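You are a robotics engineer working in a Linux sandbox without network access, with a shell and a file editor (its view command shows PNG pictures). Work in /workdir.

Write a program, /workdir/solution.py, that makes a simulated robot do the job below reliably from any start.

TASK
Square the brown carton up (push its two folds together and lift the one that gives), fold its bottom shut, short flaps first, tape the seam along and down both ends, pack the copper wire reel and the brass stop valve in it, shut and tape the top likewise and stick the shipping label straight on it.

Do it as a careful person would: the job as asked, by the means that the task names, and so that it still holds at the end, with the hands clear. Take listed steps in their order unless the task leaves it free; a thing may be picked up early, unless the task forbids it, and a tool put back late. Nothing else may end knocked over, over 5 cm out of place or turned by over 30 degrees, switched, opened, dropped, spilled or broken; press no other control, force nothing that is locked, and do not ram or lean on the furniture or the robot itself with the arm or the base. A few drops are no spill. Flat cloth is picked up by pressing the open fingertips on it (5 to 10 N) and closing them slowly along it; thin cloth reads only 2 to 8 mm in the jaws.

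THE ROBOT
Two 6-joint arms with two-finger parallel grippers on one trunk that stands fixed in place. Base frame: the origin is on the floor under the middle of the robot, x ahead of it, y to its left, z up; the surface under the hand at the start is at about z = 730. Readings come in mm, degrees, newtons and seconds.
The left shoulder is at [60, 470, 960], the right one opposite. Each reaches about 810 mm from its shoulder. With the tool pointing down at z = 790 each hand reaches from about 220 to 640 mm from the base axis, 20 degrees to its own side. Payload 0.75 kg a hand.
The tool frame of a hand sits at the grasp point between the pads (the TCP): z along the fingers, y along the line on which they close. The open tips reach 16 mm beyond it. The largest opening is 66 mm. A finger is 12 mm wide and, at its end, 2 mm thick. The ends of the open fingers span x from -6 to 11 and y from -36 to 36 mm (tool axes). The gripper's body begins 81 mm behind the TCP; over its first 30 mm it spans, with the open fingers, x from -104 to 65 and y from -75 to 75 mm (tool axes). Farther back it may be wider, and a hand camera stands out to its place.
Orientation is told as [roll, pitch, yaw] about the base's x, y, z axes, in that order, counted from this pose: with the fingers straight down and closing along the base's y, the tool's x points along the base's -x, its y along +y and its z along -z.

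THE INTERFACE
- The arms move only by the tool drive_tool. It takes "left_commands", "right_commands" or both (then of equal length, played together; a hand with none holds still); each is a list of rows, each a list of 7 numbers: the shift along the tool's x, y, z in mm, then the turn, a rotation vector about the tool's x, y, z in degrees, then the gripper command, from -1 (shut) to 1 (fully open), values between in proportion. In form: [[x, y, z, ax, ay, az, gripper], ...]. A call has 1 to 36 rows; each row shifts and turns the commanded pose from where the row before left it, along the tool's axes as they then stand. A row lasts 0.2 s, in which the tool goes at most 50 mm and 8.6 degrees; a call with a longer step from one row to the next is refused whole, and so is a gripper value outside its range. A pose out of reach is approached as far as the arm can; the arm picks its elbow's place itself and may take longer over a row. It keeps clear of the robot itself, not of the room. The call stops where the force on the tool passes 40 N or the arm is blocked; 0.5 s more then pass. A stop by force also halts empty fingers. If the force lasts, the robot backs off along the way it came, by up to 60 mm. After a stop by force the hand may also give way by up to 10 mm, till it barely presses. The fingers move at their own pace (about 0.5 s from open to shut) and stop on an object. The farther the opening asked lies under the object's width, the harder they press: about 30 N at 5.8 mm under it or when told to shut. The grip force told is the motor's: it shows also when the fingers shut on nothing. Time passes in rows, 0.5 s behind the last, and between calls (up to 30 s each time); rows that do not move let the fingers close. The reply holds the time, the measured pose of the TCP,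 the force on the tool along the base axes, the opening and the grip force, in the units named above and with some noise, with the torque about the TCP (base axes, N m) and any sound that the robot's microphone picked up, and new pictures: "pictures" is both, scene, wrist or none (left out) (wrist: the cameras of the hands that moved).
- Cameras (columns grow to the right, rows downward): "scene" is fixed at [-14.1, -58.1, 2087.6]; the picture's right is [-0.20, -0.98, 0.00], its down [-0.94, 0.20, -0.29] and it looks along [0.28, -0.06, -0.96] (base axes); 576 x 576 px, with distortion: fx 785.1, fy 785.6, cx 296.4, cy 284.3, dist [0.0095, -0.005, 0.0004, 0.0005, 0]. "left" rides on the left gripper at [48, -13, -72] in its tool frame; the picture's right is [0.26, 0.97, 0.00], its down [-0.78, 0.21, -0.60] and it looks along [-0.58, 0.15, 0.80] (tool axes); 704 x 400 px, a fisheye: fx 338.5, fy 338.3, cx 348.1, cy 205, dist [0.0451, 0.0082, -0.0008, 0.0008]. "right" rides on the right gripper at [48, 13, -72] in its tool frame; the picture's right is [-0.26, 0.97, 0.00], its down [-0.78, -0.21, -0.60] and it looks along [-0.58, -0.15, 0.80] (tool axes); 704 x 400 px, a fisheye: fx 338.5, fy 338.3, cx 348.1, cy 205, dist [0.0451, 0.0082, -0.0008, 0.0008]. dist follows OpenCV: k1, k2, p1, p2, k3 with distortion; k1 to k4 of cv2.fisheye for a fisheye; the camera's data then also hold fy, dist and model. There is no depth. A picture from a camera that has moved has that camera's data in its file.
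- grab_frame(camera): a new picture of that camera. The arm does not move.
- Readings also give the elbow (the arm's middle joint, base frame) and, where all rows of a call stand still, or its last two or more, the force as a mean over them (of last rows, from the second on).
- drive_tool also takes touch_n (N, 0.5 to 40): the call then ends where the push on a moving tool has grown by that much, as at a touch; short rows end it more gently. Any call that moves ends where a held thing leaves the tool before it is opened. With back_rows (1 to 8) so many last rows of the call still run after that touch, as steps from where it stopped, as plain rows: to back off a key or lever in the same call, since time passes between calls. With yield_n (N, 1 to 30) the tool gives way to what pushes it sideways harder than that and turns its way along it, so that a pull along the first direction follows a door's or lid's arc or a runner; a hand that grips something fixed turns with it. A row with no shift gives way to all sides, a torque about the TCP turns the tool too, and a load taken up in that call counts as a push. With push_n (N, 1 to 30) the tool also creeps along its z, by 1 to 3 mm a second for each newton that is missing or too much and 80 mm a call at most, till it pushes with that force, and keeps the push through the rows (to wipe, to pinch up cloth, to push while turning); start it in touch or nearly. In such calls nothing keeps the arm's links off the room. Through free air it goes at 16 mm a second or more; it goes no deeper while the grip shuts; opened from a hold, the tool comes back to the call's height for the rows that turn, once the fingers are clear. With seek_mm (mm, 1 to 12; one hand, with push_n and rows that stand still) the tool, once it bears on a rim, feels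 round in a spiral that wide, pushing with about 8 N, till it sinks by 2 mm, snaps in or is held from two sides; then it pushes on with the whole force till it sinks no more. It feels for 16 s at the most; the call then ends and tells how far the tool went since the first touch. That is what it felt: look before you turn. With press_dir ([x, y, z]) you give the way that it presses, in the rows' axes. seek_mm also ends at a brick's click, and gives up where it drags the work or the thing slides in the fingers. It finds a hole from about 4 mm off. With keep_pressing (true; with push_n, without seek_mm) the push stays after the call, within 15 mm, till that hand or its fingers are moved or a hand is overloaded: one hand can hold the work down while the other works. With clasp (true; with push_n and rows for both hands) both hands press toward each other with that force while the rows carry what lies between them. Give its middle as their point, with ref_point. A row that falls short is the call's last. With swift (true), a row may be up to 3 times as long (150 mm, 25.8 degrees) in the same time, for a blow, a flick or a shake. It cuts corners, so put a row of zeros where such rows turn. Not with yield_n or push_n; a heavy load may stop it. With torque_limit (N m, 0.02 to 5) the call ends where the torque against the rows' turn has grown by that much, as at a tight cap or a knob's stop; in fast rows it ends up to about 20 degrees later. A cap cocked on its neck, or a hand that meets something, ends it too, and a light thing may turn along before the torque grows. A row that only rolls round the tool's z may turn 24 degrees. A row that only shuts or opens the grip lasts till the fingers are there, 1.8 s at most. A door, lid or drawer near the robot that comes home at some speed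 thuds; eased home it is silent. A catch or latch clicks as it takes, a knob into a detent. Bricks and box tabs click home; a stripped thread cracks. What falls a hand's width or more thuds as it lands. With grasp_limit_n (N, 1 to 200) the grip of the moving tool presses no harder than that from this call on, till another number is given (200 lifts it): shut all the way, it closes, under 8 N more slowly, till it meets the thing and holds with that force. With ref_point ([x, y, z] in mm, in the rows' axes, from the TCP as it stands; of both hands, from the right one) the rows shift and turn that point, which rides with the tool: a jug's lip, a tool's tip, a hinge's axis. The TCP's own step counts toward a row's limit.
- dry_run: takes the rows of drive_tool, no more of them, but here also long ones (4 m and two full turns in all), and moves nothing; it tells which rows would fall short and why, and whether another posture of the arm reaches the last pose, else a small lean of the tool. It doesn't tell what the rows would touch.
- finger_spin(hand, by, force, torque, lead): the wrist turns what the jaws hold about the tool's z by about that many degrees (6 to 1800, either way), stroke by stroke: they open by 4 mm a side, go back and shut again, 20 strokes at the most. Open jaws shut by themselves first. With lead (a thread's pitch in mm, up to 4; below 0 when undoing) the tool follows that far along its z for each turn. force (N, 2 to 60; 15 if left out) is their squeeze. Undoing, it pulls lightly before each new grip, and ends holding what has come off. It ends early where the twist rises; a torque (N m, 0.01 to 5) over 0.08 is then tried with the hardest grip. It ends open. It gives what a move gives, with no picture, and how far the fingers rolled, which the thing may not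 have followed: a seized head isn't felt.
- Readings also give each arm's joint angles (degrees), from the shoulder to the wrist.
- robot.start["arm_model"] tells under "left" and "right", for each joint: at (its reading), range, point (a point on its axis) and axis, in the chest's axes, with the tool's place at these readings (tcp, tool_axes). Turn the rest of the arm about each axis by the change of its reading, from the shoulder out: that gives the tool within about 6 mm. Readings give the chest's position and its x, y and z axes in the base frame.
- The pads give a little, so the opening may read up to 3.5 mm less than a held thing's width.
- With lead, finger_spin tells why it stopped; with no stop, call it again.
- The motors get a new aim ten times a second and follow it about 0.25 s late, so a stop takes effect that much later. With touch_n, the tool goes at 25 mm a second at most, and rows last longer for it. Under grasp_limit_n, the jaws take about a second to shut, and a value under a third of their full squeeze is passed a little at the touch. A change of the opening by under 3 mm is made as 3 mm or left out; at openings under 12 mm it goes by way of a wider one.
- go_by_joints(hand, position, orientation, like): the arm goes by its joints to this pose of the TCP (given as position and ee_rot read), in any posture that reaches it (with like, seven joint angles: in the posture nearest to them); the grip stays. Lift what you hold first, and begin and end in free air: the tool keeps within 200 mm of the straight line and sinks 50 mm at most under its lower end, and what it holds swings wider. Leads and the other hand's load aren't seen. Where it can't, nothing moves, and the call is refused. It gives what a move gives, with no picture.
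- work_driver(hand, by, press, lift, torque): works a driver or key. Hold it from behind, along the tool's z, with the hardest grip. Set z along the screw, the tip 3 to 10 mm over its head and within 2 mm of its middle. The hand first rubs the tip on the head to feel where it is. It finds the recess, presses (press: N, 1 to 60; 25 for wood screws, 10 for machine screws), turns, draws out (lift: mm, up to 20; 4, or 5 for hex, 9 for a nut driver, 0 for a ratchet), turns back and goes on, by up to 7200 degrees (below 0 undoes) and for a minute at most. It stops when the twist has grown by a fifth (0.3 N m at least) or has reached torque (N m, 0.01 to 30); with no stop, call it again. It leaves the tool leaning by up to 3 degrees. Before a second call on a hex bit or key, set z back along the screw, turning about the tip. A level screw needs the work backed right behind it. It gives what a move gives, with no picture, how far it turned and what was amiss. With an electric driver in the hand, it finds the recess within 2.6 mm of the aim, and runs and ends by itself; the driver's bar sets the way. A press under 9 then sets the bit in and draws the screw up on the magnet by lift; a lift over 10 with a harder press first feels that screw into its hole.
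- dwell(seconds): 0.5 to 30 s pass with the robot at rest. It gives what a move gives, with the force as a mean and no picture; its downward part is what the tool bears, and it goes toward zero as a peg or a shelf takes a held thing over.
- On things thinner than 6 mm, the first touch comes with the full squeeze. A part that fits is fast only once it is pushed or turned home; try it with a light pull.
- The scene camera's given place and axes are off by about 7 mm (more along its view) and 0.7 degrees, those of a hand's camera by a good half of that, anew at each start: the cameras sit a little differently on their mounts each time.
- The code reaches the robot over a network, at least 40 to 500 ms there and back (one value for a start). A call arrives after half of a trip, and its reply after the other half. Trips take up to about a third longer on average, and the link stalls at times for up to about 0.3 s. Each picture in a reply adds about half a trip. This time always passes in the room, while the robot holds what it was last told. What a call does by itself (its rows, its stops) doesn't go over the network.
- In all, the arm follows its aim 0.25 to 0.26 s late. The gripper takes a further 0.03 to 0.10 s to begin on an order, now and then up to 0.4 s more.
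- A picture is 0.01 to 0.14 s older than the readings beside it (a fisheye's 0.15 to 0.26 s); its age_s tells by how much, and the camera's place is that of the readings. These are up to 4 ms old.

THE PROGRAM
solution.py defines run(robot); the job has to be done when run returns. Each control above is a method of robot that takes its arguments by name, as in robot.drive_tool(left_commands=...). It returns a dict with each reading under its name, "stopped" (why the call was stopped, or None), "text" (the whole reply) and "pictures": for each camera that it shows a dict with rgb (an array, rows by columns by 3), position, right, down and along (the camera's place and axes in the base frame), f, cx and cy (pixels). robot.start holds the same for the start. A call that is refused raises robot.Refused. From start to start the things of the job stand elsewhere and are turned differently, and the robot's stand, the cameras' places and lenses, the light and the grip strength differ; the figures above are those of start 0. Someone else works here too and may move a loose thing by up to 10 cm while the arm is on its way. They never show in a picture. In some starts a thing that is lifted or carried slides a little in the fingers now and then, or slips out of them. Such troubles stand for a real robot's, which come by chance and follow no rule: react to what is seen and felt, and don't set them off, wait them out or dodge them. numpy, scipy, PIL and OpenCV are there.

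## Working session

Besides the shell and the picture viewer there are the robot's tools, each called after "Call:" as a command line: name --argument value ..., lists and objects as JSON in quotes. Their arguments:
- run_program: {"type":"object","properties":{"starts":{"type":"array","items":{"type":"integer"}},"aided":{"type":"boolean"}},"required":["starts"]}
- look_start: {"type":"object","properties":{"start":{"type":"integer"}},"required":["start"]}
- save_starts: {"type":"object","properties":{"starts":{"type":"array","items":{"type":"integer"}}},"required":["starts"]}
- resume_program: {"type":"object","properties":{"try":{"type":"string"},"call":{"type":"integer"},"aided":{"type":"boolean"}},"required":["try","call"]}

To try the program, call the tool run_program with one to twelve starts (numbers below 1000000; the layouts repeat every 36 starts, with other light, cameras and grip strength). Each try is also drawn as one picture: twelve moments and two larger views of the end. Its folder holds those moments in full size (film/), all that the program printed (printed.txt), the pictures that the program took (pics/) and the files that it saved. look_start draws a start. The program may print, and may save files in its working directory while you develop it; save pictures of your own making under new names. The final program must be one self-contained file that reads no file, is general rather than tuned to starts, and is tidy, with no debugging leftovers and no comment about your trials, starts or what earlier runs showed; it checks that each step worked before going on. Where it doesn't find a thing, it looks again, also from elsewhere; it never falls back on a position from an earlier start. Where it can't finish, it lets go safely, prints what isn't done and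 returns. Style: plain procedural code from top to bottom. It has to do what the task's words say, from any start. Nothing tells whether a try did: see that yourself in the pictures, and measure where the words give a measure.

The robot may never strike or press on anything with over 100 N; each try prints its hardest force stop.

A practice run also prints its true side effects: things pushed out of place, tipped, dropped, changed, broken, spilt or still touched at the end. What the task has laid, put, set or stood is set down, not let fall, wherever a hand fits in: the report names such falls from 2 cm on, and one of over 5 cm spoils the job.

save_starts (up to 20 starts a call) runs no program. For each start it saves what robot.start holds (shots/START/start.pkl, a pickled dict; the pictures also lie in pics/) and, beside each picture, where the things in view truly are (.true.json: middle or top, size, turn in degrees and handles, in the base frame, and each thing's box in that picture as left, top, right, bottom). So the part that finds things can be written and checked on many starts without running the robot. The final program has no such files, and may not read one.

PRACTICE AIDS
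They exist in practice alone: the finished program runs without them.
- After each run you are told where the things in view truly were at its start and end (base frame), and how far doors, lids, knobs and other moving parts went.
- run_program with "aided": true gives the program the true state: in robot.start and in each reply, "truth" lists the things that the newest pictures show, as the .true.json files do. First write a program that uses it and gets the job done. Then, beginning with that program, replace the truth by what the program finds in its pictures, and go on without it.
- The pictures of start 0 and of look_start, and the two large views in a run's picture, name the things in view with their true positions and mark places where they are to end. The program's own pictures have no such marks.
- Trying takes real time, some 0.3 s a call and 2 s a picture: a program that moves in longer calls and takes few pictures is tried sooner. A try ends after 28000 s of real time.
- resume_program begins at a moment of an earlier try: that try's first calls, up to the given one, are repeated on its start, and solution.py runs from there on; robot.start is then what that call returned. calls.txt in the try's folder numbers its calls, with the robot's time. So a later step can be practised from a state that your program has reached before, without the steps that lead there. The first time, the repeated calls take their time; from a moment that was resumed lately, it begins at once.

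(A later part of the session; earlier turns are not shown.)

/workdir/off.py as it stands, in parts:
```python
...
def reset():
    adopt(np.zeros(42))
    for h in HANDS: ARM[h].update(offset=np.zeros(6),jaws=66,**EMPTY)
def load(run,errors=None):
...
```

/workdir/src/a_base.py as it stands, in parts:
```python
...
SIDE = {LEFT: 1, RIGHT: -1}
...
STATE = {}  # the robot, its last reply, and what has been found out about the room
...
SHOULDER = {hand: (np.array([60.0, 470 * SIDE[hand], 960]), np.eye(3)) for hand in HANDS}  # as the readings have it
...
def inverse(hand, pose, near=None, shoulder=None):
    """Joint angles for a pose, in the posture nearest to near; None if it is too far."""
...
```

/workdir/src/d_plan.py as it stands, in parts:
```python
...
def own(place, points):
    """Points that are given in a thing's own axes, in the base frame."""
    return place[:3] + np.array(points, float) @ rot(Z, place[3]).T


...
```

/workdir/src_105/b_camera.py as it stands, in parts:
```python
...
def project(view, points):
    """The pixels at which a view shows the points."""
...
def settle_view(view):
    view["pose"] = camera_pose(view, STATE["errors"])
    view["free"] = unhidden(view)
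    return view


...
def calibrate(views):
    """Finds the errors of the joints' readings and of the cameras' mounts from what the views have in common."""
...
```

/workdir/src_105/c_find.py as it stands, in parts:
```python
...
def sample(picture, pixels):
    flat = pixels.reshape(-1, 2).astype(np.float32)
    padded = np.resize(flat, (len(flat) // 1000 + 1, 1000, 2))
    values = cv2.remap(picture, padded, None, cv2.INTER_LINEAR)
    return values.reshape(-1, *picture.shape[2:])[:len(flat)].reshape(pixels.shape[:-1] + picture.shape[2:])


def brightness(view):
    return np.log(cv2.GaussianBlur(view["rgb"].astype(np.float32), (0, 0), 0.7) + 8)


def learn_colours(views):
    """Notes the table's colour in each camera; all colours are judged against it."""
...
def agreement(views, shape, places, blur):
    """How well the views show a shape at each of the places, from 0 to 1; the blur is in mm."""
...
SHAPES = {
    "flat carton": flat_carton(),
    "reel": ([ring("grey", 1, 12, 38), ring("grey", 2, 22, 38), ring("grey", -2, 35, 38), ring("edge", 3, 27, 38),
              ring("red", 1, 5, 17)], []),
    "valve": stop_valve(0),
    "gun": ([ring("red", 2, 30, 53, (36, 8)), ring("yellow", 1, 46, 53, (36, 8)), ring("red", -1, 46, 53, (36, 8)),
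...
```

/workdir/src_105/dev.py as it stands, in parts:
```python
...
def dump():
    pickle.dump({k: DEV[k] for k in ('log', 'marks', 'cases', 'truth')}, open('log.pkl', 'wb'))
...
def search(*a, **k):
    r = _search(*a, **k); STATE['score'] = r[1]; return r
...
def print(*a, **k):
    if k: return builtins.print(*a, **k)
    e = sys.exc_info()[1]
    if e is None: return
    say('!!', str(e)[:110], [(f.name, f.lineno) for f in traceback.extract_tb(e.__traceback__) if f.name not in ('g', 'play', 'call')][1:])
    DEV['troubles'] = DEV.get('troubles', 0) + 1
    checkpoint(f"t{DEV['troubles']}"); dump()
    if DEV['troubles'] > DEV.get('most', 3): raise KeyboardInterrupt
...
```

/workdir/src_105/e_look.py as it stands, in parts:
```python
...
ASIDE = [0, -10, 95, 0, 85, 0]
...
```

```bash
cd /workdir && ls runs/106_start119 | head; ls runs/106_start119/pics | wc -l; ls runs/106_start119/pics | tail -150 | tr '\n' ' ' | cut -c1-2500; echo; grep -n "" runs/106_start119/calls.txt | sed -n '300,380p' | awk '{printf "%s %s %s | ", $1,$2,$4}'; cat off.py | head -60
```

```text
calls.txt
film
film.png
pics
printed.txt
solution.py
562
506_right.json 506_right.png 507_scene.json 507_scene.png 509_left.json 509_left.png 510_right.json 510_right.png 512_left.json 512_left.png 513_right.json 513_right.png 515_left.json 515_left.png 516_right.json 516_right.png 518_left.json 518_left.png 519_right.json 519_right.png 521_left.json 521_left.png 522_right.json 522_right.png 523_scene.json 523_scene.png 525_left.json 525_left.png 526_right.json 526_right.png 527_scene.json 527_scene.png 529_left.json 529_left.png 530_right.json 530_right.png 532_left.json 532_left.png 533_right.json 533_right.png 536_right.json 536_right.png 538_right.json 538_right.png 539_scene.json 539_scene.png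 544_left.json 544_left.png 545_right.json 545_right.png 546_scene.json 546_scene.png 548_left.json 548_left.png 549_right.json 549_right.png 551_left.json 551_left.png 552_right.json 552_right.png 554_left.json 554_left.png 555_right.json 555_right.png 557_left.json 557_left.png 558_right.json 558_right.png 560_left.json 560_left.png 561_right.json 561_right.png 562_scene.json 562_scene.png 564_left.json 564_left.png 565_right.json 565_right.png 566_scene.json 566_scene.png 568_left.json 568_left.png 569_right.json 569_right.png 571_left.json 571_left.png 572_right.json 572_right.png 574_left.json 574_left.png 575_right.json 575_right.png 578_right.json 578_right.png 580_right.json 580_right.png 581_scene.json 581_scene.png 586_left.json 586_left.png 587_right.json 587_right.png 588_scene.json 588_scene.png 590_left.json 590_left.png 591_right.json 591_right.png 593_left.json 593_left.png 594_right.json 594_right.png 596_left.json 596_left.png 597_right.json 597_right.png 599_left.json 599_left.png 600_right.json 600_right.png 602_left.json 602_left.png 603_right.json 603_right.png 604_scene.json 604_scene.png 606_left.json 606_left.png 607_right.json 607_right.png 608_scene.json 608_scene.png 610_left.json 610_left.png 611_right.json 611_right.png 613_left.json 613_left.png 614_right.json 614_right.png 616_left.json 616_left.png 617_right.json 617_right.png 620_right.json 620_right.png 622_right.json 622_right.png 623_scene.json 623_scene.png 

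300:300 805.4 drive_tool | 301:301 807.3 drive_tool | 302:302 807.7 grab_frame | 303:303 814.7 drive_tool | 304:304 817.6 drive_tool | 305:305 822.1 drive_tool | 306:306 822.6 grab_frame | 307:307 824.1 drive_tool | 308:308 827.3 drive_tool | 309:309 829.2 drive_tool | 310:310 830.7 drive_tool | 311:311 832.4 drive_tool | 312:312 834.1 drive_tool | 313:313 841.8 drive_tool | 314:314 843.5 drive_tool | 315:315 851.2 drive_tool | 316:316 854.3 drive_tool | 317:317 860.3 drive_tool | 318:318 864.7 drive_tool | 319:319 871.6 drive_tool | 320:320 873.5 drive_tool | 321:321 875.0 drive_tool | 322:322 876.6 drive_tool | 323:323 879.7 drive_tool | 324:324 882.5 drive_tool | 325:325 884.5 drive_tool | 326:326 889.7 drive_tool | 327:327 893.2 drive_tool | 328:328 899.2 drive_tool | 329:329 902.5 drive_tool | 330:330 909.3 drive_tool | 331:331 911.0 drive_tool | 332:332 912.7 drive_tool | 333:333 916.8 drive_tool | 334:334 917.2 grab_frame | 335:335 917.8 grab_frame | 336:336 918.4 grab_frame | 337:337 924.1 drive_tool | 338:338 925.7 go_by_joints | 339:339 929.6 drive_tool | 340:340 930.0 grab_frame | 341:341 934.7 drive_tool | 342:342 936.3 go_by_joints | 343:343 939.3 drive_tool | 344:344 939.6 grab_frame | 345:345 946.7 drive_tool | 346:346 948.6 drive_tool | 347:347 951.5 drive_tool | 348:348 958.2 drive_tool | 349:349 962.8 drive_tool | 350:350 970.2 drive_tool | 351:351 970.7 grab_frame | 352:352 971.3 grab_frame | 353:353 971.9 grab_frame | 354:354 979.1 drive_tool | 355:355 980.8 go_by_joints | 356:356 982.3 go_by_joints | 357:357 987.9 drive_tool | 358:358 989.9 drive_tool | 359:359 992.6 drive_tool | 360:360 999.8 drive_tool | 361:361 1004.4 drive_tool | 362:362 1009.4 drive_tool | 363:363 1010.8 go_by_joints | 364:364 1012.3 go_by_joints | 365:365 1015.7 drive_tool | 366:366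 1016.1 grab_frame | 367:367 1016.8 grab_frame | 368:368 1017.4 grab_frame | 369:369 1022.6 drive_tool | 370:370 1025.4 drive_tool | 371:371 1032.7 drive_tool | 372:372 1035.4 drive_tool | 373:373 1038.4 drive_tool | 374:374 1041.2 drive_tool | 375:375 1041.6 grab_frame | 376:376 1042.2 grab_frame | 377:377 1042.8 grab_frame | 378:378 1052.1 drive_tool | 379:379 1056.3 drive_tool | 380:380 1056.7 grab_frame | """offline helpers: exec this, then V=load(run)"""
import glob,json,pickle,sys,time
for f in sorted(glob.glob('/workdir/src/[a-z]_*.py')): exec(compile(open(f).read(),f,'exec'))
np.set_printoptions(precision=1,suppress=True,linewidth=200)
def reset():
    adopt(np.zeros(42))
    for h in HANDS: ARM[h].update(offset=np.zeros(6),jaws=66,**EMPTY)
def load(run,errors=None):
    reset();D=pickle.load(open(f'/workdir/runs/{run}/log.pkl','rb'));V=[];truth={};pics={}
    if errors is not None: adopt(errors)
    for f in sorted(glob.glob(f'/workdir/runs/{run}/pics/*.json')):
        if 'true' in f: continue
        c=json.load(open(f));pics[(f.split('_')[-1][:-5],*np.round(c['position'],1),c['age_s'])]=f[:-5]+'.png'
    for i,r in enumerate(D['log']):
        if 'left_position' in r: STATE['reply']=r
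        for t in r.get('truth') or []: truth[t['name'].replace('brown carton ','')]=t
        if r['control']!='grab_frame': continue
        for n,p in r['pics'].items():
            f=pics[(n,*np.round(p['position'],1),p['age_s'])]
            u,_,v=np.linalg.svd(np.column_stack([p['right'],p['down'],p['along']]))
            for h in HANDS: ARM[h]['carried']=r['arm'][h]['carried']
            V.append(settle_view(dict(p,rgb=cv2.imread(f)[:,:,::-1].copy(),camera=n,maps={},given=(np.array(p['position']),u@v),joints={h:read_joints(h) for h in HANDS},jaws={h:opening(h) for h in HANDS},file=f,index=i,truth=dict(truth))))
    return V,truth
def sheet(tiles,cols,scale=1,out='/workdir/v/m.png'):
    tiles=[np.dstack([t]*3) if t.ndim==2 else t for t in tiles]
    h=max(t.shape[0] for t in tiles);w=max(t.shape[1] for t in tiles);W=np.zeros((h*((len(tiles)+cols-1)//cols),w*cols,3),np.uint8)
    for k,t in enumerate(tiles): W[k//cols*h:k//cols*h+t.shape[0],k%cols*w:k%cols*w+t.shape[1]]=t
    cv2.imwrite(out,cv2.resize(W[:,:,::-1],None,fx=scale,fy=scale,interpolation=cv2.INTER_AREA))
def state(run,tag):
    d=pickle.load(open(sorted(glob.glob(f'/workdir/runs/{run}*'))[0]+f'/cp_{tag}.pkl','rb'));STATE.update(d['STATE'])
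    for k,v in(('ARM',ARM),('ROOM',ROOM),('THINGS',THINGS),('CARTON',CARTON)): v.clear();v.update(d[k])
    return d
_roomiest=roomiest
def roomiest(*a):
    r=_roomiest(*a);STATE['margin']=r[1];return r
```

View /workdir/runs/106_start119/film.png

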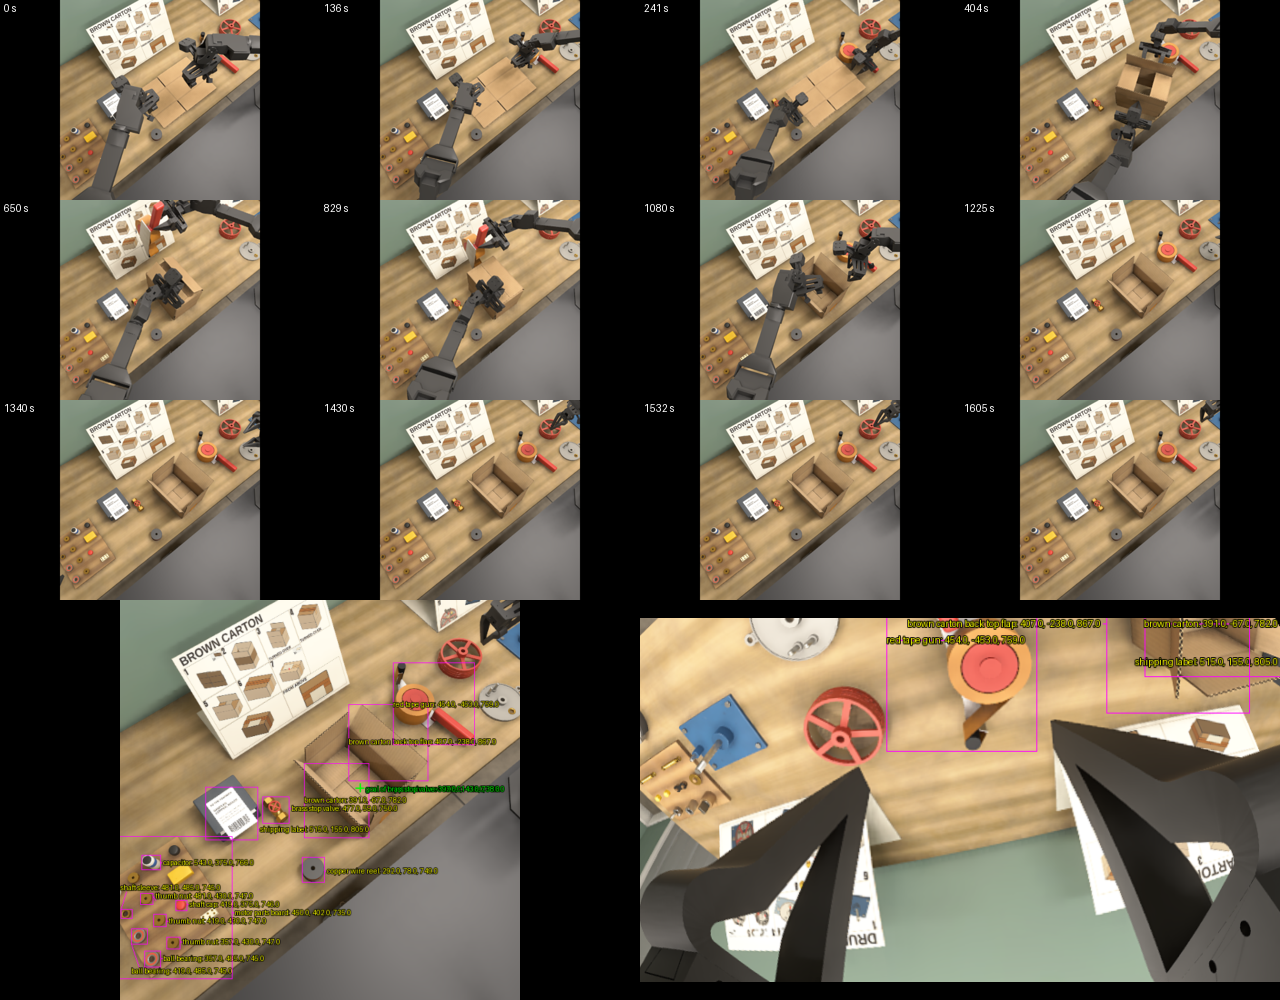

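```bash
cd /workdir && python3 - <<'EOF'
import cv2,numpy as np
d='runs/106_start119/pics/'
a=[cv2.imread(d+f) for f in ('620_right.png','622_right.png','617_right.png','616_left.png')]
cv2.imwrite('v/m.png',np.vstack([np.hstack(a[:2]),np.hstack(a[2:])]))
EOF
cat src/c_find.py; cat src/dev.py 2>/dev/null | head -5; ls src; cat mk.py
```

```text
# ---------------------------------------------------------------- finding things
# A shape is a list of marks (cue, weight, points, tangents) in the thing's own axes, and the solids that hide them.
# A place is (x, y, z, yaw).

def sample(picture, pixels):
    flat = pixels.reshape(-1, 2).astype(np.float32)
    padded = np.resize(flat, (len(flat) // 1000 + 1, 1000, 2))
    values = cv2.remap(picture, padded, None, cv2.INTER_LINEAR)
    return values.reshape(-1, *picture.shape[2:])[:len(flat)].reshape(pixels.shape[:-1] + picture.shape[2:])


def brightness(view):
    return np.log(cv2.GaussianBlur(view["rgb"].astype(np.float32), (0, 0), 0.7) + 8)


def learn_colours(views):
    """Notes the table's colour in each camera; all colours are judged against it."""
    points = grid(np.arange(300, 640, 10), np.arange(-560, 300, 10), [TABLE])
    for camera in (*HANDS, "scene"):
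        colours = [sample(brightness(view), project(view, points))[sample(view["free"], project(view, points)) > 0]
                   for view in views if view["camera"] == camera]
        STATE[camera + " colour"] = np.median(np.vstack(colours), 0)


def ramp(value, start, end):
    return np.clip((value - start) / (end - start), 0, 1)


def edge_map(view):
    """Thin edges, each as the cosine and sine of twice its direction."""
    gx, gy = (cv2.Sobel(brightness(view), cv2.CV_32F, k, 1 - k, scale=1 / 8) for k in (1, 0))
    twice = np.dstack([(gy * gy - gx * gx).mean(2), -2 * (gx * gy).mean(2)])
    power = norm(twice) + 1e-12
    angle = np.arctan2(twice[..., 1], twice[..., 0]) / 2
    here, across = np.dstack(np.indices(power.shape)[::-1]), np.dstack([-np.sin(angle), np.cos(angle)])
    crest = (power >= sample(power, here + across)) & (power > sample(power, here - across)) & (view["free"] > 0)
    return twice * (crest / (power + 0.012**2))[..., None]


def cue_at(view, cue, blur, pixels):
    """How far the pixels show a cue, blurred over so many pixels. The maps are kept as bytes."""
    maps, blurred = view["maps"], view.setdefault("blurred", {})
    if not maps:
        r, g, b = np.moveaxis(brightness(view) - STATE[view["camera"] + " colour"], -1, 0)
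        grey, light = ramp(b - r, 0.2, 0.35), ramp((r + g + b) / 3, 0, 0.2)
        cues = dict(red=ramp(r - g, 0.15, 0.35), yellow=ramp(g - b, 0.08, 0.22), grey=grey, white=grey * light,
                    dark=grey * (1 - light), edge=edge_map(view))
        maps.update({name: np.round(127 * values).astype(np.int8) for name, values in cues.items()})
    if (cue, blur) not in blurred:
        smooth = cv2.GaussianBlur(maps[cue] / np.float32(127), (0, 0), blur)
        blurred[cue, blur] = (128.5 + 127 * (np.tanh(3.5 * blur * smooth) if cue == "edge" else smooth)).astype(np.uint8)
    return sample(blurred[cue, blur], pixels) / np.float32(127) - 128 / 127


def hidden(points, eye, solids):
    covered = np.zeros(len(points), bool)
    for middle, axes, half in solids:
        start, way = (points - middle) @ axes, (eye - points) @ axes + 1e-9
        bounds = np.sort([(0.4 - half - start) / way, (half - 0.4 - start) / way], axis=0)
        covered |= np.maximum(bounds[0].max(1), 0) < np.minimum(bounds[1].min(1), 1)
    return covered


def agreement(views, shape, places, blur):
    """How well the views show a shape at each of the places, from 0 to 1; the blur is in mm."""
    marks, solids = shape
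    middle = places.mean(0)
    turns = Rotation.from_rotvec(places[:, 3:] * Z, degrees=True).as_matrix().transpose(0, 2, 1)
    sums = np.zeros((len(marks), 2, len(places)))
    for view in views:
        eye = (view["pose"][0] - middle[:3]) @ rot(Z, middle[3])
        for k, (cue, _, points, tangents) in enumerate(marks):
            seen = ~hidden(points, eye, solids)
            if not seen.any():
                continue
            spots = points[seen] @ turns + places[:, None, :3]
            pixels = project(view, spots)
            scale = view["f"] / norm(eye - points.mean(0))
            value = cue_at(view, cue, 1.5 ** round(np.log(max(blur * scale, 1)) / np.log(1.5)), pixels)
            if tangents is not None:
                u, v = np.moveaxis(unit(project(view, spots + tangents[seen] @ turns) - pixels + 1e-9), -1, 0)
                value = value[..., 0] * (u * u - v * v) + value[..., 1] * 2 * u * v
            weight = sample(view["free"], pixels) * scale / len(points)
            sums[k] += (weight * value).sum(1), weight.sum(1)
    weights = np.array([mark[1] for mark in marks])
    return weights @ (sums[:, 0] / (sums[:, 1] + 0.15)) / weights[weights > 0].sum()


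def refine(views, shape, place, step, turn):
    """Climbs from a place to the best one near it, in ever finer steps."""
    while True:
        for _ in range(4):
            places = place + grid([0, -1, 1], [0, -1, 1], [0], [0, -1, 1]) * [step, step, 0, turn]
            scores = agreement(views, shape, places, step)
            place = places[scores.argmax()]
            if scores.argmax() == 0:
                break
        if step < 0.6:
            return place, scores.max()
        step, turn = step / 2, turn / 2


def search(views, shape, near, span, swing, step=8):
    """The best place for a shape within span (x, y) and swing of a given one, and its score."""
    turn = min(25, np.degrees(1.3 * step / max(norm(mark[2][:, :2]).max() for mark in shape[0])))
    steps = [np.arange(-(reach // k), reach // k + 1) * k for reach, k in zip([*span, swing], (step, step, turn))]
    shifts = grid(steps[0], steps[1], [0], [0])
    places = [near + shifts + [0, 0, 0, yaw] for yaw in steps[2]]
    sparse = [(cue, weight, points[::3], None if tangents is None else tangents[::3])
              for cue, weight, points, tangents in shape[0]], shape[1]
    scores = np.hstack([agreement(views, sparse, batch, step / 2) for batch in places])
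    places, found = np.vstack(places), []
    for _ in range(3):
        best = places[scores.argmax()]
        found.append(refine(views, shape, best, step / 2, turn / 2 * (swing > 0)))
        scores[norm((places - best) * [1, 1, 0, step / turn]) < 2.5 * step] = -1
    return max(found, key=lambda pair: pair[1])


def patch(cue, weight, xs, ys, z):
    return cue, weight, grid(xs, ys, [z]), None


def ring(cue, weight, radius, z, middle=(0, 0)):
    angles = np.arange(0, 360, 15)
    tangents = heading(angles + 90) if cue == "edge" else None
    return cue, weight, radius * heading(angles) + [*middle, z], tangents


def lines(weight, segments, pitch=8):
    counts = [max(1, round(norm(np.subtract(b, a)) / pitch)) for a, b in segments]
    points = [np.linspace(a, b, 2 * n + 1)[1::2] for (a, b), n in zip(segments, counts)]
    return "edge", weight, np.vstack(points), np.repeat([unit(np.subtract(b, a)) for a, b in segments], counts, 0)


def rectangle(x0, x1, y0, y1, z):
    corners = [(x0, y0, z), (x1, y0, z), (x1, y1, z), (x0, y1, z)]
    return list(zip(corners, corners[1:] + corners[:1]))


def turned(marks, turn, shift=0):
    return [(cue, weight, points @ turn.T + shift, None if tangents is None else tangents @ turn.T)
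            for cue, weight, points, tangents in marks]


def stop_valve(roll):
    """The valve, rolled about its length toward +y; its place is then midway between its foot and its wheel."""
    wheel = turned([ring("red", 3, 14, 25), ring("red", -2, 24, 25), ring("edge", 2, 16, 25)], rot(X, -roll))
    ends = np.r_[-33:-18:4, 21:36:4]
    brass = [patch("yellow", 3, ends, [-7, 0, 7], 5), patch("yellow", -2, ends, [-26, 26], 5)]
    return turned(wheel + brass, np.eye(3), [0, -8 * (roll > 0), 14]), []


def flat_carton():
    """The flat carton: x from its left fold at -112 to its right one at 262."""
    cuts, creases = [((-112, -47, 6), (-112, 47, 6)), ((262, -51, 13), (262, 51, 13))], [((40, -47, 13), (40, 47, 13))]
    for s in (1, -1):
        for (x0, z0), (x1, z1), hinge in (((-108, 8), (38, 13), 47), ((43, 13), (258.5, 13), 51)):
            corners = [(x, s * y, z) for x, y, z in ((x0, hinge, z0), (x0, hinge + 76, z0), (x1, hinge + 76, z1),
                                                     (x1, hinge, z1))]
            cuts += zip(corners, corners[1:])
            creases.append((corners[0], corners[3]))
    return [lines(3, cuts), lines(1, creases)], []


LABEL_MARGIN = np.r_[-35:-31:2, 33:37:2]
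SHAPES = {
    "flat carton": flat_carton(),
    "reel": ([ring("grey", 1, 12, 38), ring("grey", 2, 22, 38), ring("grey", -2, 35, 38), ring("edge", 3, 27, 38),
              ring("red", 1, 5, 17)], []),
    "valve": stop_valve(0),
    "gun": ([ring("red", 2, 30, 53, (36, 8)), ring("yellow", 1, 46, 53, (36, 8)), ring("red", -1, 46, 53, (36, 8)),
             ring("edge", 2, 37.5, 53, (36, 8)), ring("edge", 1, 55, 53, (36, 8)), ring("edge", 1, 12.5, 53, (141, -51)),
             patch("red", 2, np.arange(-145, -30, 10), [-22, -13], 45), lines(1, rectangle(-152, -25, -27, -8, 44))], []),
    "label": ([patch("white", 2, LABEL_MARGIN, np.arange(-50, 55, 10), 75), lines(3, rectangle(-38, 38, -57, 57, 75)),
               patch("dark", 1, [-48, 48], np.arange(-15, 75, 8), 75), patch("dark", 1, np.arange(-40, 45, 8), [68], 75),
               patch("white", -1, np.arange(-40, 45, 8), [-66, 66], 75)], []),
}
ROLLED_VALVE = [stop_valve(60), stop_valve(88)]  # on another flat of its nuts, and on its wheel
TOPPLED_REEL = [patch(cue, 1, [-10, 0, 10], [-13, 13], 40) for cue in ("red", "yellow")], []
HANGING_LABEL = turned([  # x runs from the fingertips along the label, which droops
    patch("white", 2, np.arange(20, 95, 10), LABEL_MARGIN, 0), lines(3, rectangle(5, 99, -38, 38, 0)[:3]),
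    patch("white", -1, np.arange(20, 95, 10), [-48, 48], 0)], rot(Y, 36)), []
REGIONS = {  # where to search first: the middle, and how far from it in x, y and yaw
    "flat carton": ((430, -100, TABLE, -90), (170, 230), 50), "gun": ((480, -470, TABLE, 0), (180, 270), 90),
    "reel": ((420, 150, TABLE, 0), (220, 320), 0), "valve": ((420, 150, TABLE, 0), (220, 320), 90),
    "label": ((530, 150, TABLE, -90), (180, 240), 60),
}


# ================================================================ DEV
import sys, builtins, pickle, glob, os, time, traceback, base64, zlib
np.set_printoptions(precision=0, suppress=True, linewidth=200)
a_base.py
b_camera.py
c_find.py
d_plan.py
dev.py
e_look.py
f_job.py
"""mk.py [RUN TAG] [key=value ...] [extra.py ...] -> solution.py (dev build)"""
import sys,glob,base64,zlib,pickle
a=sys.argv[1:];s=''.join(open(f).read() for f in sorted(glob.glob('/workdir/src/[a-z]_*.py')))+open('/workdir/src/dev.py').read()
if a and a[0][:3].isdigit():
    run=sorted(glob.glob(f'/workdir/runs/{a[0]}*'))[0];b=open(f'{run}/cp_{a[1]}.pkl','rb').read();a=a[2:]
    s+=f"DEV['resume'] = {base64.b64encode(zlib.compress(b))!r}\n";print('resume',run[9:],'call',pickle.loads(b)['moves'])
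for x in a: s+=f"DEV[{x.split('=')[0]!r}] = {x.split('=')[1]}\n" if '=' in x else open(x).read()
compile(s,'solution.py','exec');open('/workdir/solution.py','w').write(s)
```

View /workdir/v/m.png

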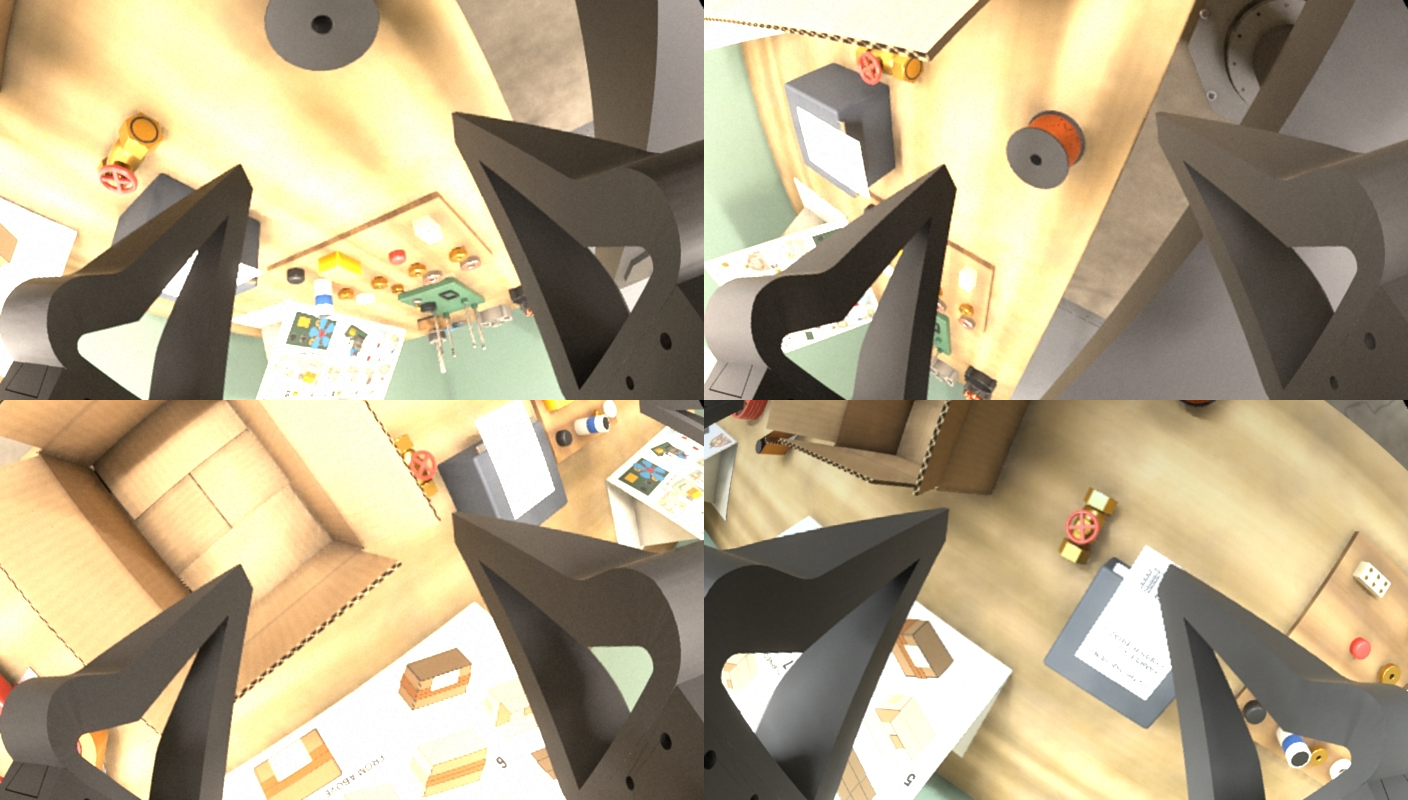

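```bash
cd /workdir && cat src/b_camera.py | sed -n 1,140p; cat src/dev.py
```

```text
# ---------------------------------------------------------------- cameras

def project(view, points):
    """The pixels at which a view shows the points."""
    x, y, z = np.moveaxis((points - view["pose"][0]) @ view["pose"][1], -1, 0)
    k = view["dist"]
    if view["model"] == "fisheye":
        r = np.hypot(x, y) + 1e-9
        t = np.minimum(np.arctan2(r, z), 1.5)
        scale = t * np.polyval([*k[3::-1], 1], t * t) / r
    else:
        z = np.maximum(z, 1)
        r2 = np.minimum((x * x + y * y) / z**2, 1)
        scale = (1 + r2 * (k[0] + r2 * k[1])) / z
    return np.stack([view["cx"] + view["f"] * x * scale, view["cy"] + view["fy"] * y * scale], -1)


def rays(view, pixels):
    """The directions, in the camera's axes, that it sees at the pixels."""
    d = (pixels - [view["cx"], view["cy"]]) / [view["f"], view["fy"]]
    t = r = norm(d) + 1e-9
    fisheye = view["model"] == "fisheye"
    for _ in range(8):
        t = r / np.polyval([*view["dist"][3 if fisheye else 1::-1], 1], t * t)
    t = t if fisheye else np.arctan(t)
    return np.column_stack([d * (np.sin(t) / r)[:, None], np.cos(t)])


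def displaced(pose, error):
    return pose[0] + error[:3], Rotation.from_rotvec(error[3:], degrees=True).as_matrix() @ pose[1]


def camera_pose(view, errors):
    """Where a view was truly taken from. The errors are those of each arm's joints, shoulder and camera mount,
    and those of the scene camera, six of each."""
    if view["camera"] == "scene":
        return displaced(view["given"], errors[36:])
    hand = view["camera"]
    offset, shoulder, mount = errors[:36].reshape(2, 3, 6)[HANDS.index(hand)]
    p, axes = forward(hand, view["joints"][hand], SHOULDER[hand])
    mount = displaced((axes.T @ (view["given"][0] - p), axes.T @ view["given"][1]), mount)
    p, axes = forward(hand, view["joints"][hand] + offset, displaced(SHOULDER[hand], shoulder))
    return p + axes @ mount[0], axes @ mount[1]


def adopt(errors):
    STATE["errors"] = errors
    for hand, (offset, shoulder, _) in zip(HANDS, errors[:36].reshape(2, 3, 6)):
        ARM[hand].update(offset=offset, shoulder=displaced(SHOULDER[hand], shoulder))


def corners(solids):
    """The corners of the solids, cut into pieces so small that a lens leaves their edges straight."""
    pieces = []
    for middle, axes, half in solids:
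        counts = np.ceil(half / 30).astype(int)
        for cell in grid(*map(range, counts)):
            pieces.append(middle + ((2 * (cell + grid(*[[0, 1]] * 3)) / counts - 1) * half) @ axes.T)
    return pieces


def blot(free, view, parts):
    """Takes the outlines of the parts out of a picture's mask."""
    for part in parts:
        part = part[unit(part - view["pose"][0]) @ view["pose"][1][:, 2] > 0.1]
        if len(part) > 2:
            cv2.fillConvexPoly(free, cv2.convexHull(project(view, part).astype(np.int32)), 0)
    return free


def unhidden(view):
    """The part of a picture that neither arm covers."""
    free = np.ones(view["rgb"].shape[:2], np.uint8)
    for hand in HANDS:
        q = view["joints"][hand] + ARM[hand]["offset"]
        p, axes = forward(hand, q)
        parts = [finger[k:k + 12] for finger in fingers(view["jaws"][hand]) for k in range(0, 24, 6)]
        parts += [shell(-28, 28, *sorted([s * view["jaws"][hand] / 2, s * (view["jaws"][hand] / 2 + 22)]), -70, -48, 8)
                  for s in (1, -1)]
        blot(free, view, [part @ axes.T + p for part in parts + ARM[hand]["carried"]])
        if hand != view["camera"]:
            blot(free, view, corners(arm_solids(hand, q)[1:]))
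    return cv2.erode(free, np.ones((13, 13)), borderValue=0)


def settle_view(view):
    view["pose"] = camera_pose(view, STATE["errors"])
    view["free"] = unhidden(view)
    return view


def photograph(*cameras):
    views = []
    for camera in cameras:
        picture = call("grab_frame", camera=camera)["pictures"][camera]
        u, _, v = np.linalg.svd(np.column_stack([picture["right"], picture["down"], picture["along"]]))
        views.append(settle_view(dict(picture, camera=camera, maps={}, given=(np.array(picture["position"]), u @ v),
                                      joints={hand: read_joints(hand) for hand in HANDS},
                                      jaws={hand: opening(hand) for hand in HANDS})))
    return views


def features(view):
    """The directions and the looks of a view's strongest features; they are sought strip by strip, to spare memory."""
    sift, found = cv2.SIFT_create(contrastThreshold=0.012), []
    grey = cv2.resize(cv2.cvtColor(view["rgb"], cv2.COLOR_RGB2GRAY), None, fx=2, fy=2, interpolation=cv2.INTER_CUBIC)
    free = cv2.resize(view["free"], None, fx=2, fy=2)
    for start in range(0, grey.shape[1], 352):
        left = max(start - 48, 0)
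        points, marks = sift.detectAndCompute(grey[:, left:start + 400], free[:, left:start + 400])
        found += [[point.response, left + point.pt[0], point.pt[1], *marks[k]] for k, point in enumerate(points)
                  if 2.5 < point.size < 24 and start <= left + point.pt[0] < start + 352]
    best = np.array(sorted(found, reverse=True)[:1000], np.float32).reshape(-1, 131)
    return rays(view, (best[:, 1:3] - 0.75) / 2), np.sqrt(best[:, 3:] / best[:, 3:].sum(1, keepdims=True))


def match(views, found, slack):
    """Follows features from view to view; gives each sighting's view, point and direction."""
    first = np.cumsum([0] + [len(directions) for directions, _ in found])
    links = [np.zeros((2, 0), int)]
    for i, j in zip(*np.triu_indices(len(views), 1)):
        base = views[j]["pose"][0] - views[i]["pose"][0]
        if norm(base) < 20 or min(len(found[i][0]), len(found[j][0])) < 2:
            continue
        a, b = (found[k][0] @ views[k]["pose"][1].T for k in (i, j))
        possible = (np.abs(unit(np.cross(base, a)) @ b.T) < slack) & ((a @ base)[:, None] > b @ base)
        unlike = np.where(possible, 1 - found[i][1] @ found[j][1].T, 1)
        partner, (least, second) = unlike.argmin(1), np.partition(unlike, 1, axis=1)[:, :2].T
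        good = np.flatnonzero((least < np.minimum(0.55 * second, 0.1))
                              & (unlike.argmin(0)[partner] == np.arange(len(a))))
        if len(good) < 12:
            continue
        pa, pb = found[i][0][good], found[j][0][partner[good]]
        agree = cv2.findEssentialMat(pa[:, :2] / pa[:, 2:], pb[:, :2] / pb[:, 2:], np.eye(3), cv2.RANSAC, 0.999, 0.005)[1]
        if agree is not None and (agree > 0).sum() >= 10:
            good = good[agree.ravel() > 0]
            links.append(np.array([first[i] + good, first[j] + partner[good]]))
    links = np.hstack(links)


# ================================================================ DEV
import sys, builtins, pickle, glob, os, time, traceback, base64, zlib
np.set_printoptions(precision=0, suppress=True, linewidth=200)
DEV = {'log': [], 'truth': {}, 'moves': 0, 'marks': [], 'cases': [], 'stop': None, 'resume': None}
def say(*a): print(*a, file=open('say.txt', 'a'))
_call = call
def _note(r, control):
    for t in r.get('truth') or []:
        o = DEV['truth'].get(t['name']); held = [ARM[h].get('held') for h in HANDS]
        if o and t['name'] in NAMES.values() and not any(NAMES.get(n) == t['name'] for n in held) and o.get('call') == DEV['moves'] - 1 and norm(np.subtract(t['centre'], o['centre'])) > 8:
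            near = min(norm(np.array(STATE['reply'][h + '_position']) - t['centre']) for h in HANDS)
            if t['name'] != 'brown carton' or min(ARM[h]['jaws'] for h in HANDS) > 60: say(f"!! moved #{DEV['moves']} {t['name']} {o['centre']} {o['yaw']} -> {t['centre']} {t['yaw']} tilt {t['tilt']} hand {near:.0f}")
    for t in r.get('truth') or []: DEV['truth'][t['name'].replace('brown carton ', '')] = dict(t, call=DEV['moves'], t=r.get('time_s', STATE.get('reply', r).get('time_s')))
    DEV['log'].append(dict({k: v for k, v in r.items() if k not in ('pictures', 'arm_model')}, control=control, arm={h: dict(ARM[h]) for h in HANDS}, errors=STATE.get('errors'),
                           carton=pickle.loads(pickle.dumps(CARTON)), pics={k: {a: b for a, b in v.items() if a != 'rgb'} for k, v in (r.get('pictures') or {}).items()}))
def call(control, **arguments):
    r = _call(control, **arguments)
    DEV['moves'] += 1
    _note(r, control)
    if r.get('stopped') or (r.get('heard') or '').replace('rip', '').strip(', ') or 'out of reach' in r.get('text', ''): say(f"   #{DEV['moves']} t{r['time_s']}", (r.get('stopped') or '')[:120], r.get('heard') or '', *[l for l in r['text'].split('\n') if 'out of reach' in l])
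    return r
def twist(): return np.array(STATE['reply']['right_ft_torque']) @ forward(RIGHT, joints(RIGHT))[1][:, 2]
def T(n): return DEV['truth'][n]
def dump():
    pickle.dump({k: DEV[k] for k in ('log', 'marks', 'cases', 'truth')}, open('log.pkl', 'wb'))
def checkpoint(tag):
    s = {k: v for k, v in STATE.items() if k not in ('robot', 'reply')}
    pickle.dump(dict(STATE=s, ARM=ARM, ROOM=ROOM, THINGS=THINGS, CARTON=CARTON, ROLLED=ROLLED, truth=DEV['truth'], moves=DEV['moves'], tag=tag), open(f'cp_{tag}.pkl', 'wb'))
    say(f"== {tag} call {DEV['moves']} t{STATE['reply']['time_s']}")
def restore(robot, blob):
    d = pickle.loads(zlib.decompress(base64.b64decode(blob)))
    STATE.update(d['STATE'], robot=robot, reply=robot.start)
    for k, v in (('ARM', ARM), ('ROOM', ROOM), ('THINGS', THINGS), ('CARTON', CARTON)): v.clear(); v.update(d[k])
    DEV.update(truth=d['truth'], moves=d['moves']); ROLLED.update(d.get('ROLLED', ()))
    if CARTON: CARTON.setdefault('taped', False)
    return d['tag']
NAMES = {'flat carton': 'brown carton', 'gun': 'red tape gun', 'reel': 'copper wire reel', 'valve': 'brass stop valve', 'label': 'shipping label'}
def true_carton(tr=None, state=None):
    tr = tr or DEV['truth']; state = state or CARTON
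    f, b = np.array(tr['brown carton']['centre']), np.array(tr['back wall']['centre']); O = (f + b) / 2
    end = 'bottom' if state['waist'] == UPSIDE_DOWN else 'top'
    if state['lying']: return dict(place=np.r_[O[:2], TABLE, wrap(azimuth(f - b) - 90, 180)], shear=0, flaps=np.full(4, 90.), z=O[2])
    yaw = wrap(tr['brown carton']['yaw'], 180); flaps = np.zeros(4)
    for n in ('left', 'right', 'front', 'back'):
        t = tr.get(f'{n} {end} flap')
        if t is None: continue
        d = (t['pivot'] - O) @ rot(Z, yaw); flaps[int(d[0] < 0) if n in ('left', 'right') else 2 + int(d[1] < 0)] = t['now']
    return dict(place=np.r_[O[:2], TABLE, yaw], shear=wrap(azimuth(f - b) - yaw - 90, 180), flaps=flaps, z=O[2])
def brief(c): return f"{c['place'][[0, 1]].round(1).tolist()} yaw {c['place'][3]:.1f} sh {c['shear']:.0f} fl {np.array(c['flaps'])}" + (f" z{c['z'] - TABLE:.0f}" if 'z' in c else '')
_measure = globals().get('measure_carton')
def measure_carton(views, sides=()):
    ok = _measure(views, sides); o = f"   seen {ok} {brief(CARTON)} sc {STATE.get('score', 0):.2f}"
    if DEV['truth']:
        t = true_carton(); o += f" err {(CARTON['place'] - t['place'])[[0, 1, 3]].round(1).tolist()} true sh {t['shear']:.0f} {t['flaps']} z{t['z'] - TABLE:.0f}"
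    say(o); return ok
_held = measure_held_carton
def measure_held_carton(views):
    before = CARTON['place']; ok = _held(views); t = true_carton() if DEV['truth'] else CARTON
    say(f"   seen held {ok} {(CARTON['place'] - before)[[0, 1, 3]].round(1).tolist()} sc {STATE['score']:.2f} err {(CARTON['place'] - t['place'])[[0, 1, 3]].round(1).tolist()}"); return ok
_spot = spot
def spot(name, views):
    ok = _spot(name, views); t = DEV['truth'].get(NAMES[name])
    say(f"   spot {name}{' ROLLED' * (name in ROLLED)} {ok and THINGS[name][[0, 1, 3]]}", f"err {np.r_[THINGS[name][:2] - t['centre'][:2], wrap(THINGS[name][3] - t['yaw'], 180)].round(1).tolist()}" if ok and t else '', f"sc {STATE.get('score', 0):.2f}")
    return ok
_search = search
def search(*a, **k):
    r = _search(*a, **k); STATE['score'] = r[1]; return r
_roomiest = roomiest
def roomiest(*a):
    r = _roomiest(*a); STATE['margin'] = r[1]; return r
def traced(name, after=lambda r, *a: ''):
    f = globals()[name]
    def g(*a, **k):
        r = f(*a, **k); say(f"   {name} #{DEV['moves']}", after(r, *a)); return r
    globals()[name] = g
traced('work_place', lambda r, *a: f"{r[[0, 1, 3]]} m{STATE['margin']:.0f}")
traced('squaring_place', lambda r, *a: f"{r[[0, 1, 3]]} m{STATE['margin']:.0f}")
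traced('standing_place', lambda r, *a: f"{r[[0, 1, 3]]} m{STATE['margin']:.0f}")
traced('packing_place', lambda r, *a: f"{r[[0, 1, 3]]} m{STATE['margin']:.0f}")
traced('relay_place', lambda r, *a: f"{r if r is None else r[[0, 1, 3]]} m{STATE['margin']:.0f}")
traced('tape_shown', lambda r, *a: (100 * STATE['contrast']))
traced('stick_label', lambda r, *a: f"{STATE['label'][0].round(1).tolist()} sc {STATE['label'][1]:.2f} true {T('shipping label')['centre']} {T('shipping label')['yaw']}" if DEV['truth'] else STATE['label'])
STEPS[-1] = (STEPS[-1][0], stick_label)
traced('peel_label', lambda r, *a: f"{np.round(STATE[chr(108) + 'abel' + chr(39) + 's hold'], 1).tolist()} sc {STATE['score']:.2f}")
STEPS[-2] = (STEPS[-2][0], peel_label)
traced('gun_seat', lambda r: f"{(r & STATE.get('seat', r)).sum() / (r | STATE.get('seat', r)).sum():.2f}")
traced('span', lambda r: f"{r:.1f}")
traced('feel_table', lambda r, *a: STATE['errors'][[8, 26]].round(1).tolist())
for _n in ('slide', 'take_gun', 'lay_strip', 'put_gun_back', 'pick', 'set_down', 'carry'): traced(_n, lambda r, *a: f"w {opening(LEFT)} {opening(RIGHT)}")
traced('look_inside', lambda r, *a: f"{ {k: ((v - CARTON['place'])[:3] @ rot(Z, CARTON['place'][3]))[:2].round().tolist() + [round(v[3])] for k, v in r.items()} } {[round(STATE.get('score ' + n, 0), 2) for n in ('reel', 'valve')]} true {[(T(NAMES[n])['centre'], T(NAMES[n])['tilt']) for n in ('reel', 'valve')] if DEV['truth'] else ''}")
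_let_go = let_go
traced('press_on_wall', lambda r, *a: f"T{twist():.2f} w{opening(RIGHT)} {STATE['sounds']}")
def print(*a, **k):
    if k: return builtins.print(*a, **k)
    e = sys.exc_info()[1]
    if e is None: return
    say('!!', str(e)[:110], [(f.name, f.lineno) for f in traceback.extract_tb(e.__traceback__) if f.name not in ('g', 'play', 'call')][1:])
    DEV['troubles'] = DEV.get('troubles', 0) + 1
    checkpoint(f"t{DEV['troubles']}"); dump()
    if DEV['troubles'] > DEV.get('most', 3): raise KeyboardInterrupt
def run(robot):
    _note(robot.start, 'start')
    first = restore(robot, DEV['resume']) if DEV['resume'] else (wake(robot), 0)[1]
    try:
        if 'exp' in globals(): exp(first); raise KeyboardInterrupt
        if isinstance(first, str): first = STATE['step']; _let_go(); take_stock(0)
        for k, (words, step) in enumerate(STEPS):
            if k < first: continue
            STATE['step'] = k; checkpoint(k)
            if k == DEV['stop']: break
            if not accomplish(step): say('FAIL', words); break
        else: travel(ASIDE, ASIDE); checkpoint(len(STEPS))
    except BaseException as e: say('ERR', repr(e), [(f.name, f.lineno) for f in traceback.extract_tb(e.__traceback__)][1:]); checkpoint('err')
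    finally: dump()
```

```bash
cd /workdir && cat > fin.py <<'EOF'
"""loader for runs of the final build: exec after off.py; V=load_final(run)"""
MOUNT={h:(np.array([48,-13*SIDE[h],-72.]),(lambda u:u[0]@u[2])(np.linalg.svd(np.column_stack([[0.26*SIDE[h],0.97,0],[-0.78,0.21*SIDE[h],-0.60],[-0.58,0.15*SIDE[h],0.80]])))) for h in HANDS}
def load_final(run,lo=0,hi=9999):
    files=[f for f in sorted(glob.glob(f'/workdir/runs/{run}/pics/*.json')) if 'true' not in f];meta=[]
    for f in files:
        c=json.load(open(f));n=f.split('_')[-1][:-5];u,_,v=np.linalg.svd(np.column_stack([c['right'],c['down'],c['along']]));c.update(camera=n,given=(np.array(c['position']),u@v),file=f[:-5]+'.png',index=int(f.split('/')[-1].split('_')[0]))
        if n!='scene':
            ax=c['given'][1]@MOUNT[n][1].T;c['q']=inverse(n,(c['given'][0]-ax@MOUNT[n][0],ax),None,SHOULDER[n])
        meta.append(c)
    V=[]
    for c in meta:
        if not lo<=c['index']<=hi: continue
        J={}
        for h in HANDS:
            o=min((m for m in meta if m['camera']==h and m['q'] is not None),key=lambda m:abs(m['index']-c['index']));J[h]=o['q'] if abs(o['index']-c['index'])<3 else np.array(ASIDE,float)
        c.setdefault('f',c.get('fx'));c.setdefault('fy',c['f']);c.setdefault('model','pinhole')
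        V.append(settle_view(dict(c,rgb=cv2.imread(c['file'])[:,:,::-1].copy(),maps={},joints=J,jaws={h:66 for h in HANDS})))
    return V
EOF
cat > t80.py <<'EOF'
exec(open('off.py').read());exec(open('fin.py').read())
reset();V=load_final('106_start119',1,33);print([(v['index'],v['camera']) for v in V])
print(calibrate(V));learn_colours(V);print({c:np.exp(STATE[c+' colour'])-8 for c in ('left','right','scene')})
pickle.dump({k:v for k,v in STATE.items() if k!='robot'},open('/tmp/s119.pkl','wb'))
for idx in ([620],[622],[623],[622,623]):
    W=load_final('106_start119',idx[0],idx[-1]);p,s=search(W,SHAPES['reel'],np.array([292,78,730,0.]),(16,16),0,9)
    print(idx,p,round(s,2),[round(float(agreement(W,([(m[0],1,*m[2:])],[]),p[None],0.6)[0]),2) for m in SHAPES['reel'][0]])
    for w in W:
        px=project(w,own(p,[[18,0,38],[-18,0,38],[0,18,38],[45,0,0],[-45,0,0]]));print('   ',sample(w['rgb'],px).tolist(),(sample(brightness(w),px)-STATE[w['camera']+' colour'])@[-1,0,1]*10)
EOF
export OMP_NUM_THREADS=1 OPENBLAS_NUM_THREADS=1; cat runs/106_start119/pics/620_right.json | tr -d '\n ' | cut -c1-600; echo; time python3 t80.py
```

```text
{"position":[253.1,19.1,913.7],"right":[-0.829,0.5592,-0.0047],"down":[0.3189,0.4797,0.8174],"along":[0.4594,0.6761,-0.576],"f":338.5,"cx":348.1,"cy":205.0,"fy":338.3,"dist":[0.0451,0.0082,-0.0008,0.0008],"model":"fisheye","age_s":0.191}

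[(5, 'left'), (6, 'right'), (9, 'left'), (10, 'right'), (12, 'left'), (14, 'right'), (16, 'left'), (17, 'right'), (20, 'left'), (21, 'right'), (22, 'scene'), (24, 'left'), (25, 'right'), (26, 'scene'), (28, 'left'), (29, 'right'), (32, 'left'), (33, 'right')]
True
{'left': array([207.7, 186.1, 142.7], dtype=float32), 'right': array([254.3, 254.1, 202.6], dtype=float32), 'scene': array([194.3, 158.9, 113.1], dtype=float32)}
[620] [293.1  82.5 730.    0. ] 0.33 [0.0, 0.0, 0.0, 0.78, 0.0]
    [[137, 127, 117], [119, 111, 100], [119, 110, 99], [253, 203, 140], [0, 0, 0]] [ 0.7  0.6  0.5 -3.5  2.2]
[622] [293.7  81.9 730.    0. ] 0.31 [0.0, 0.0, 0.0, 0.73, 0.0]
    [[138, 129, 118], [136, 126, 117], [131, 122, 110], [255, 229, 160], [201, 157, 103]] [ 0.7  0.8  0.6 -2.3 -4.1]
[623] [294.8  81.9 730.    0. ] 0.63 [0.8, 0.77, 0.0, 0.69, 0.0]
    [[93, 90, 87], [92, 88, 84], [86, 83, 78], [142, 117, 80], [99, 80, 53]] [ 4.4  4.3  4.2 -0.2 -0.5]
[622, 623] [293.7  81.9 730.    0. ] 0.45 [0.29, 0.28, 0.0, 0.76, 0.0]
    [[138, 129, 118], [136, 126, 117], [131, 122, 110], [255, 229, 160], [201, 157, 103]] [ 0.7  0.8  0.6 -2.3 -4.1]
    [[93, 88, 86], [92, 88, 84], [86, 82, 78], [141, 116, 79], [101, 81, 54]] [ 4.4  4.3  4.2 -0.2 -0.4]
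real	0m29.848s
user	0m30.152s
sys	0m2.972s
```

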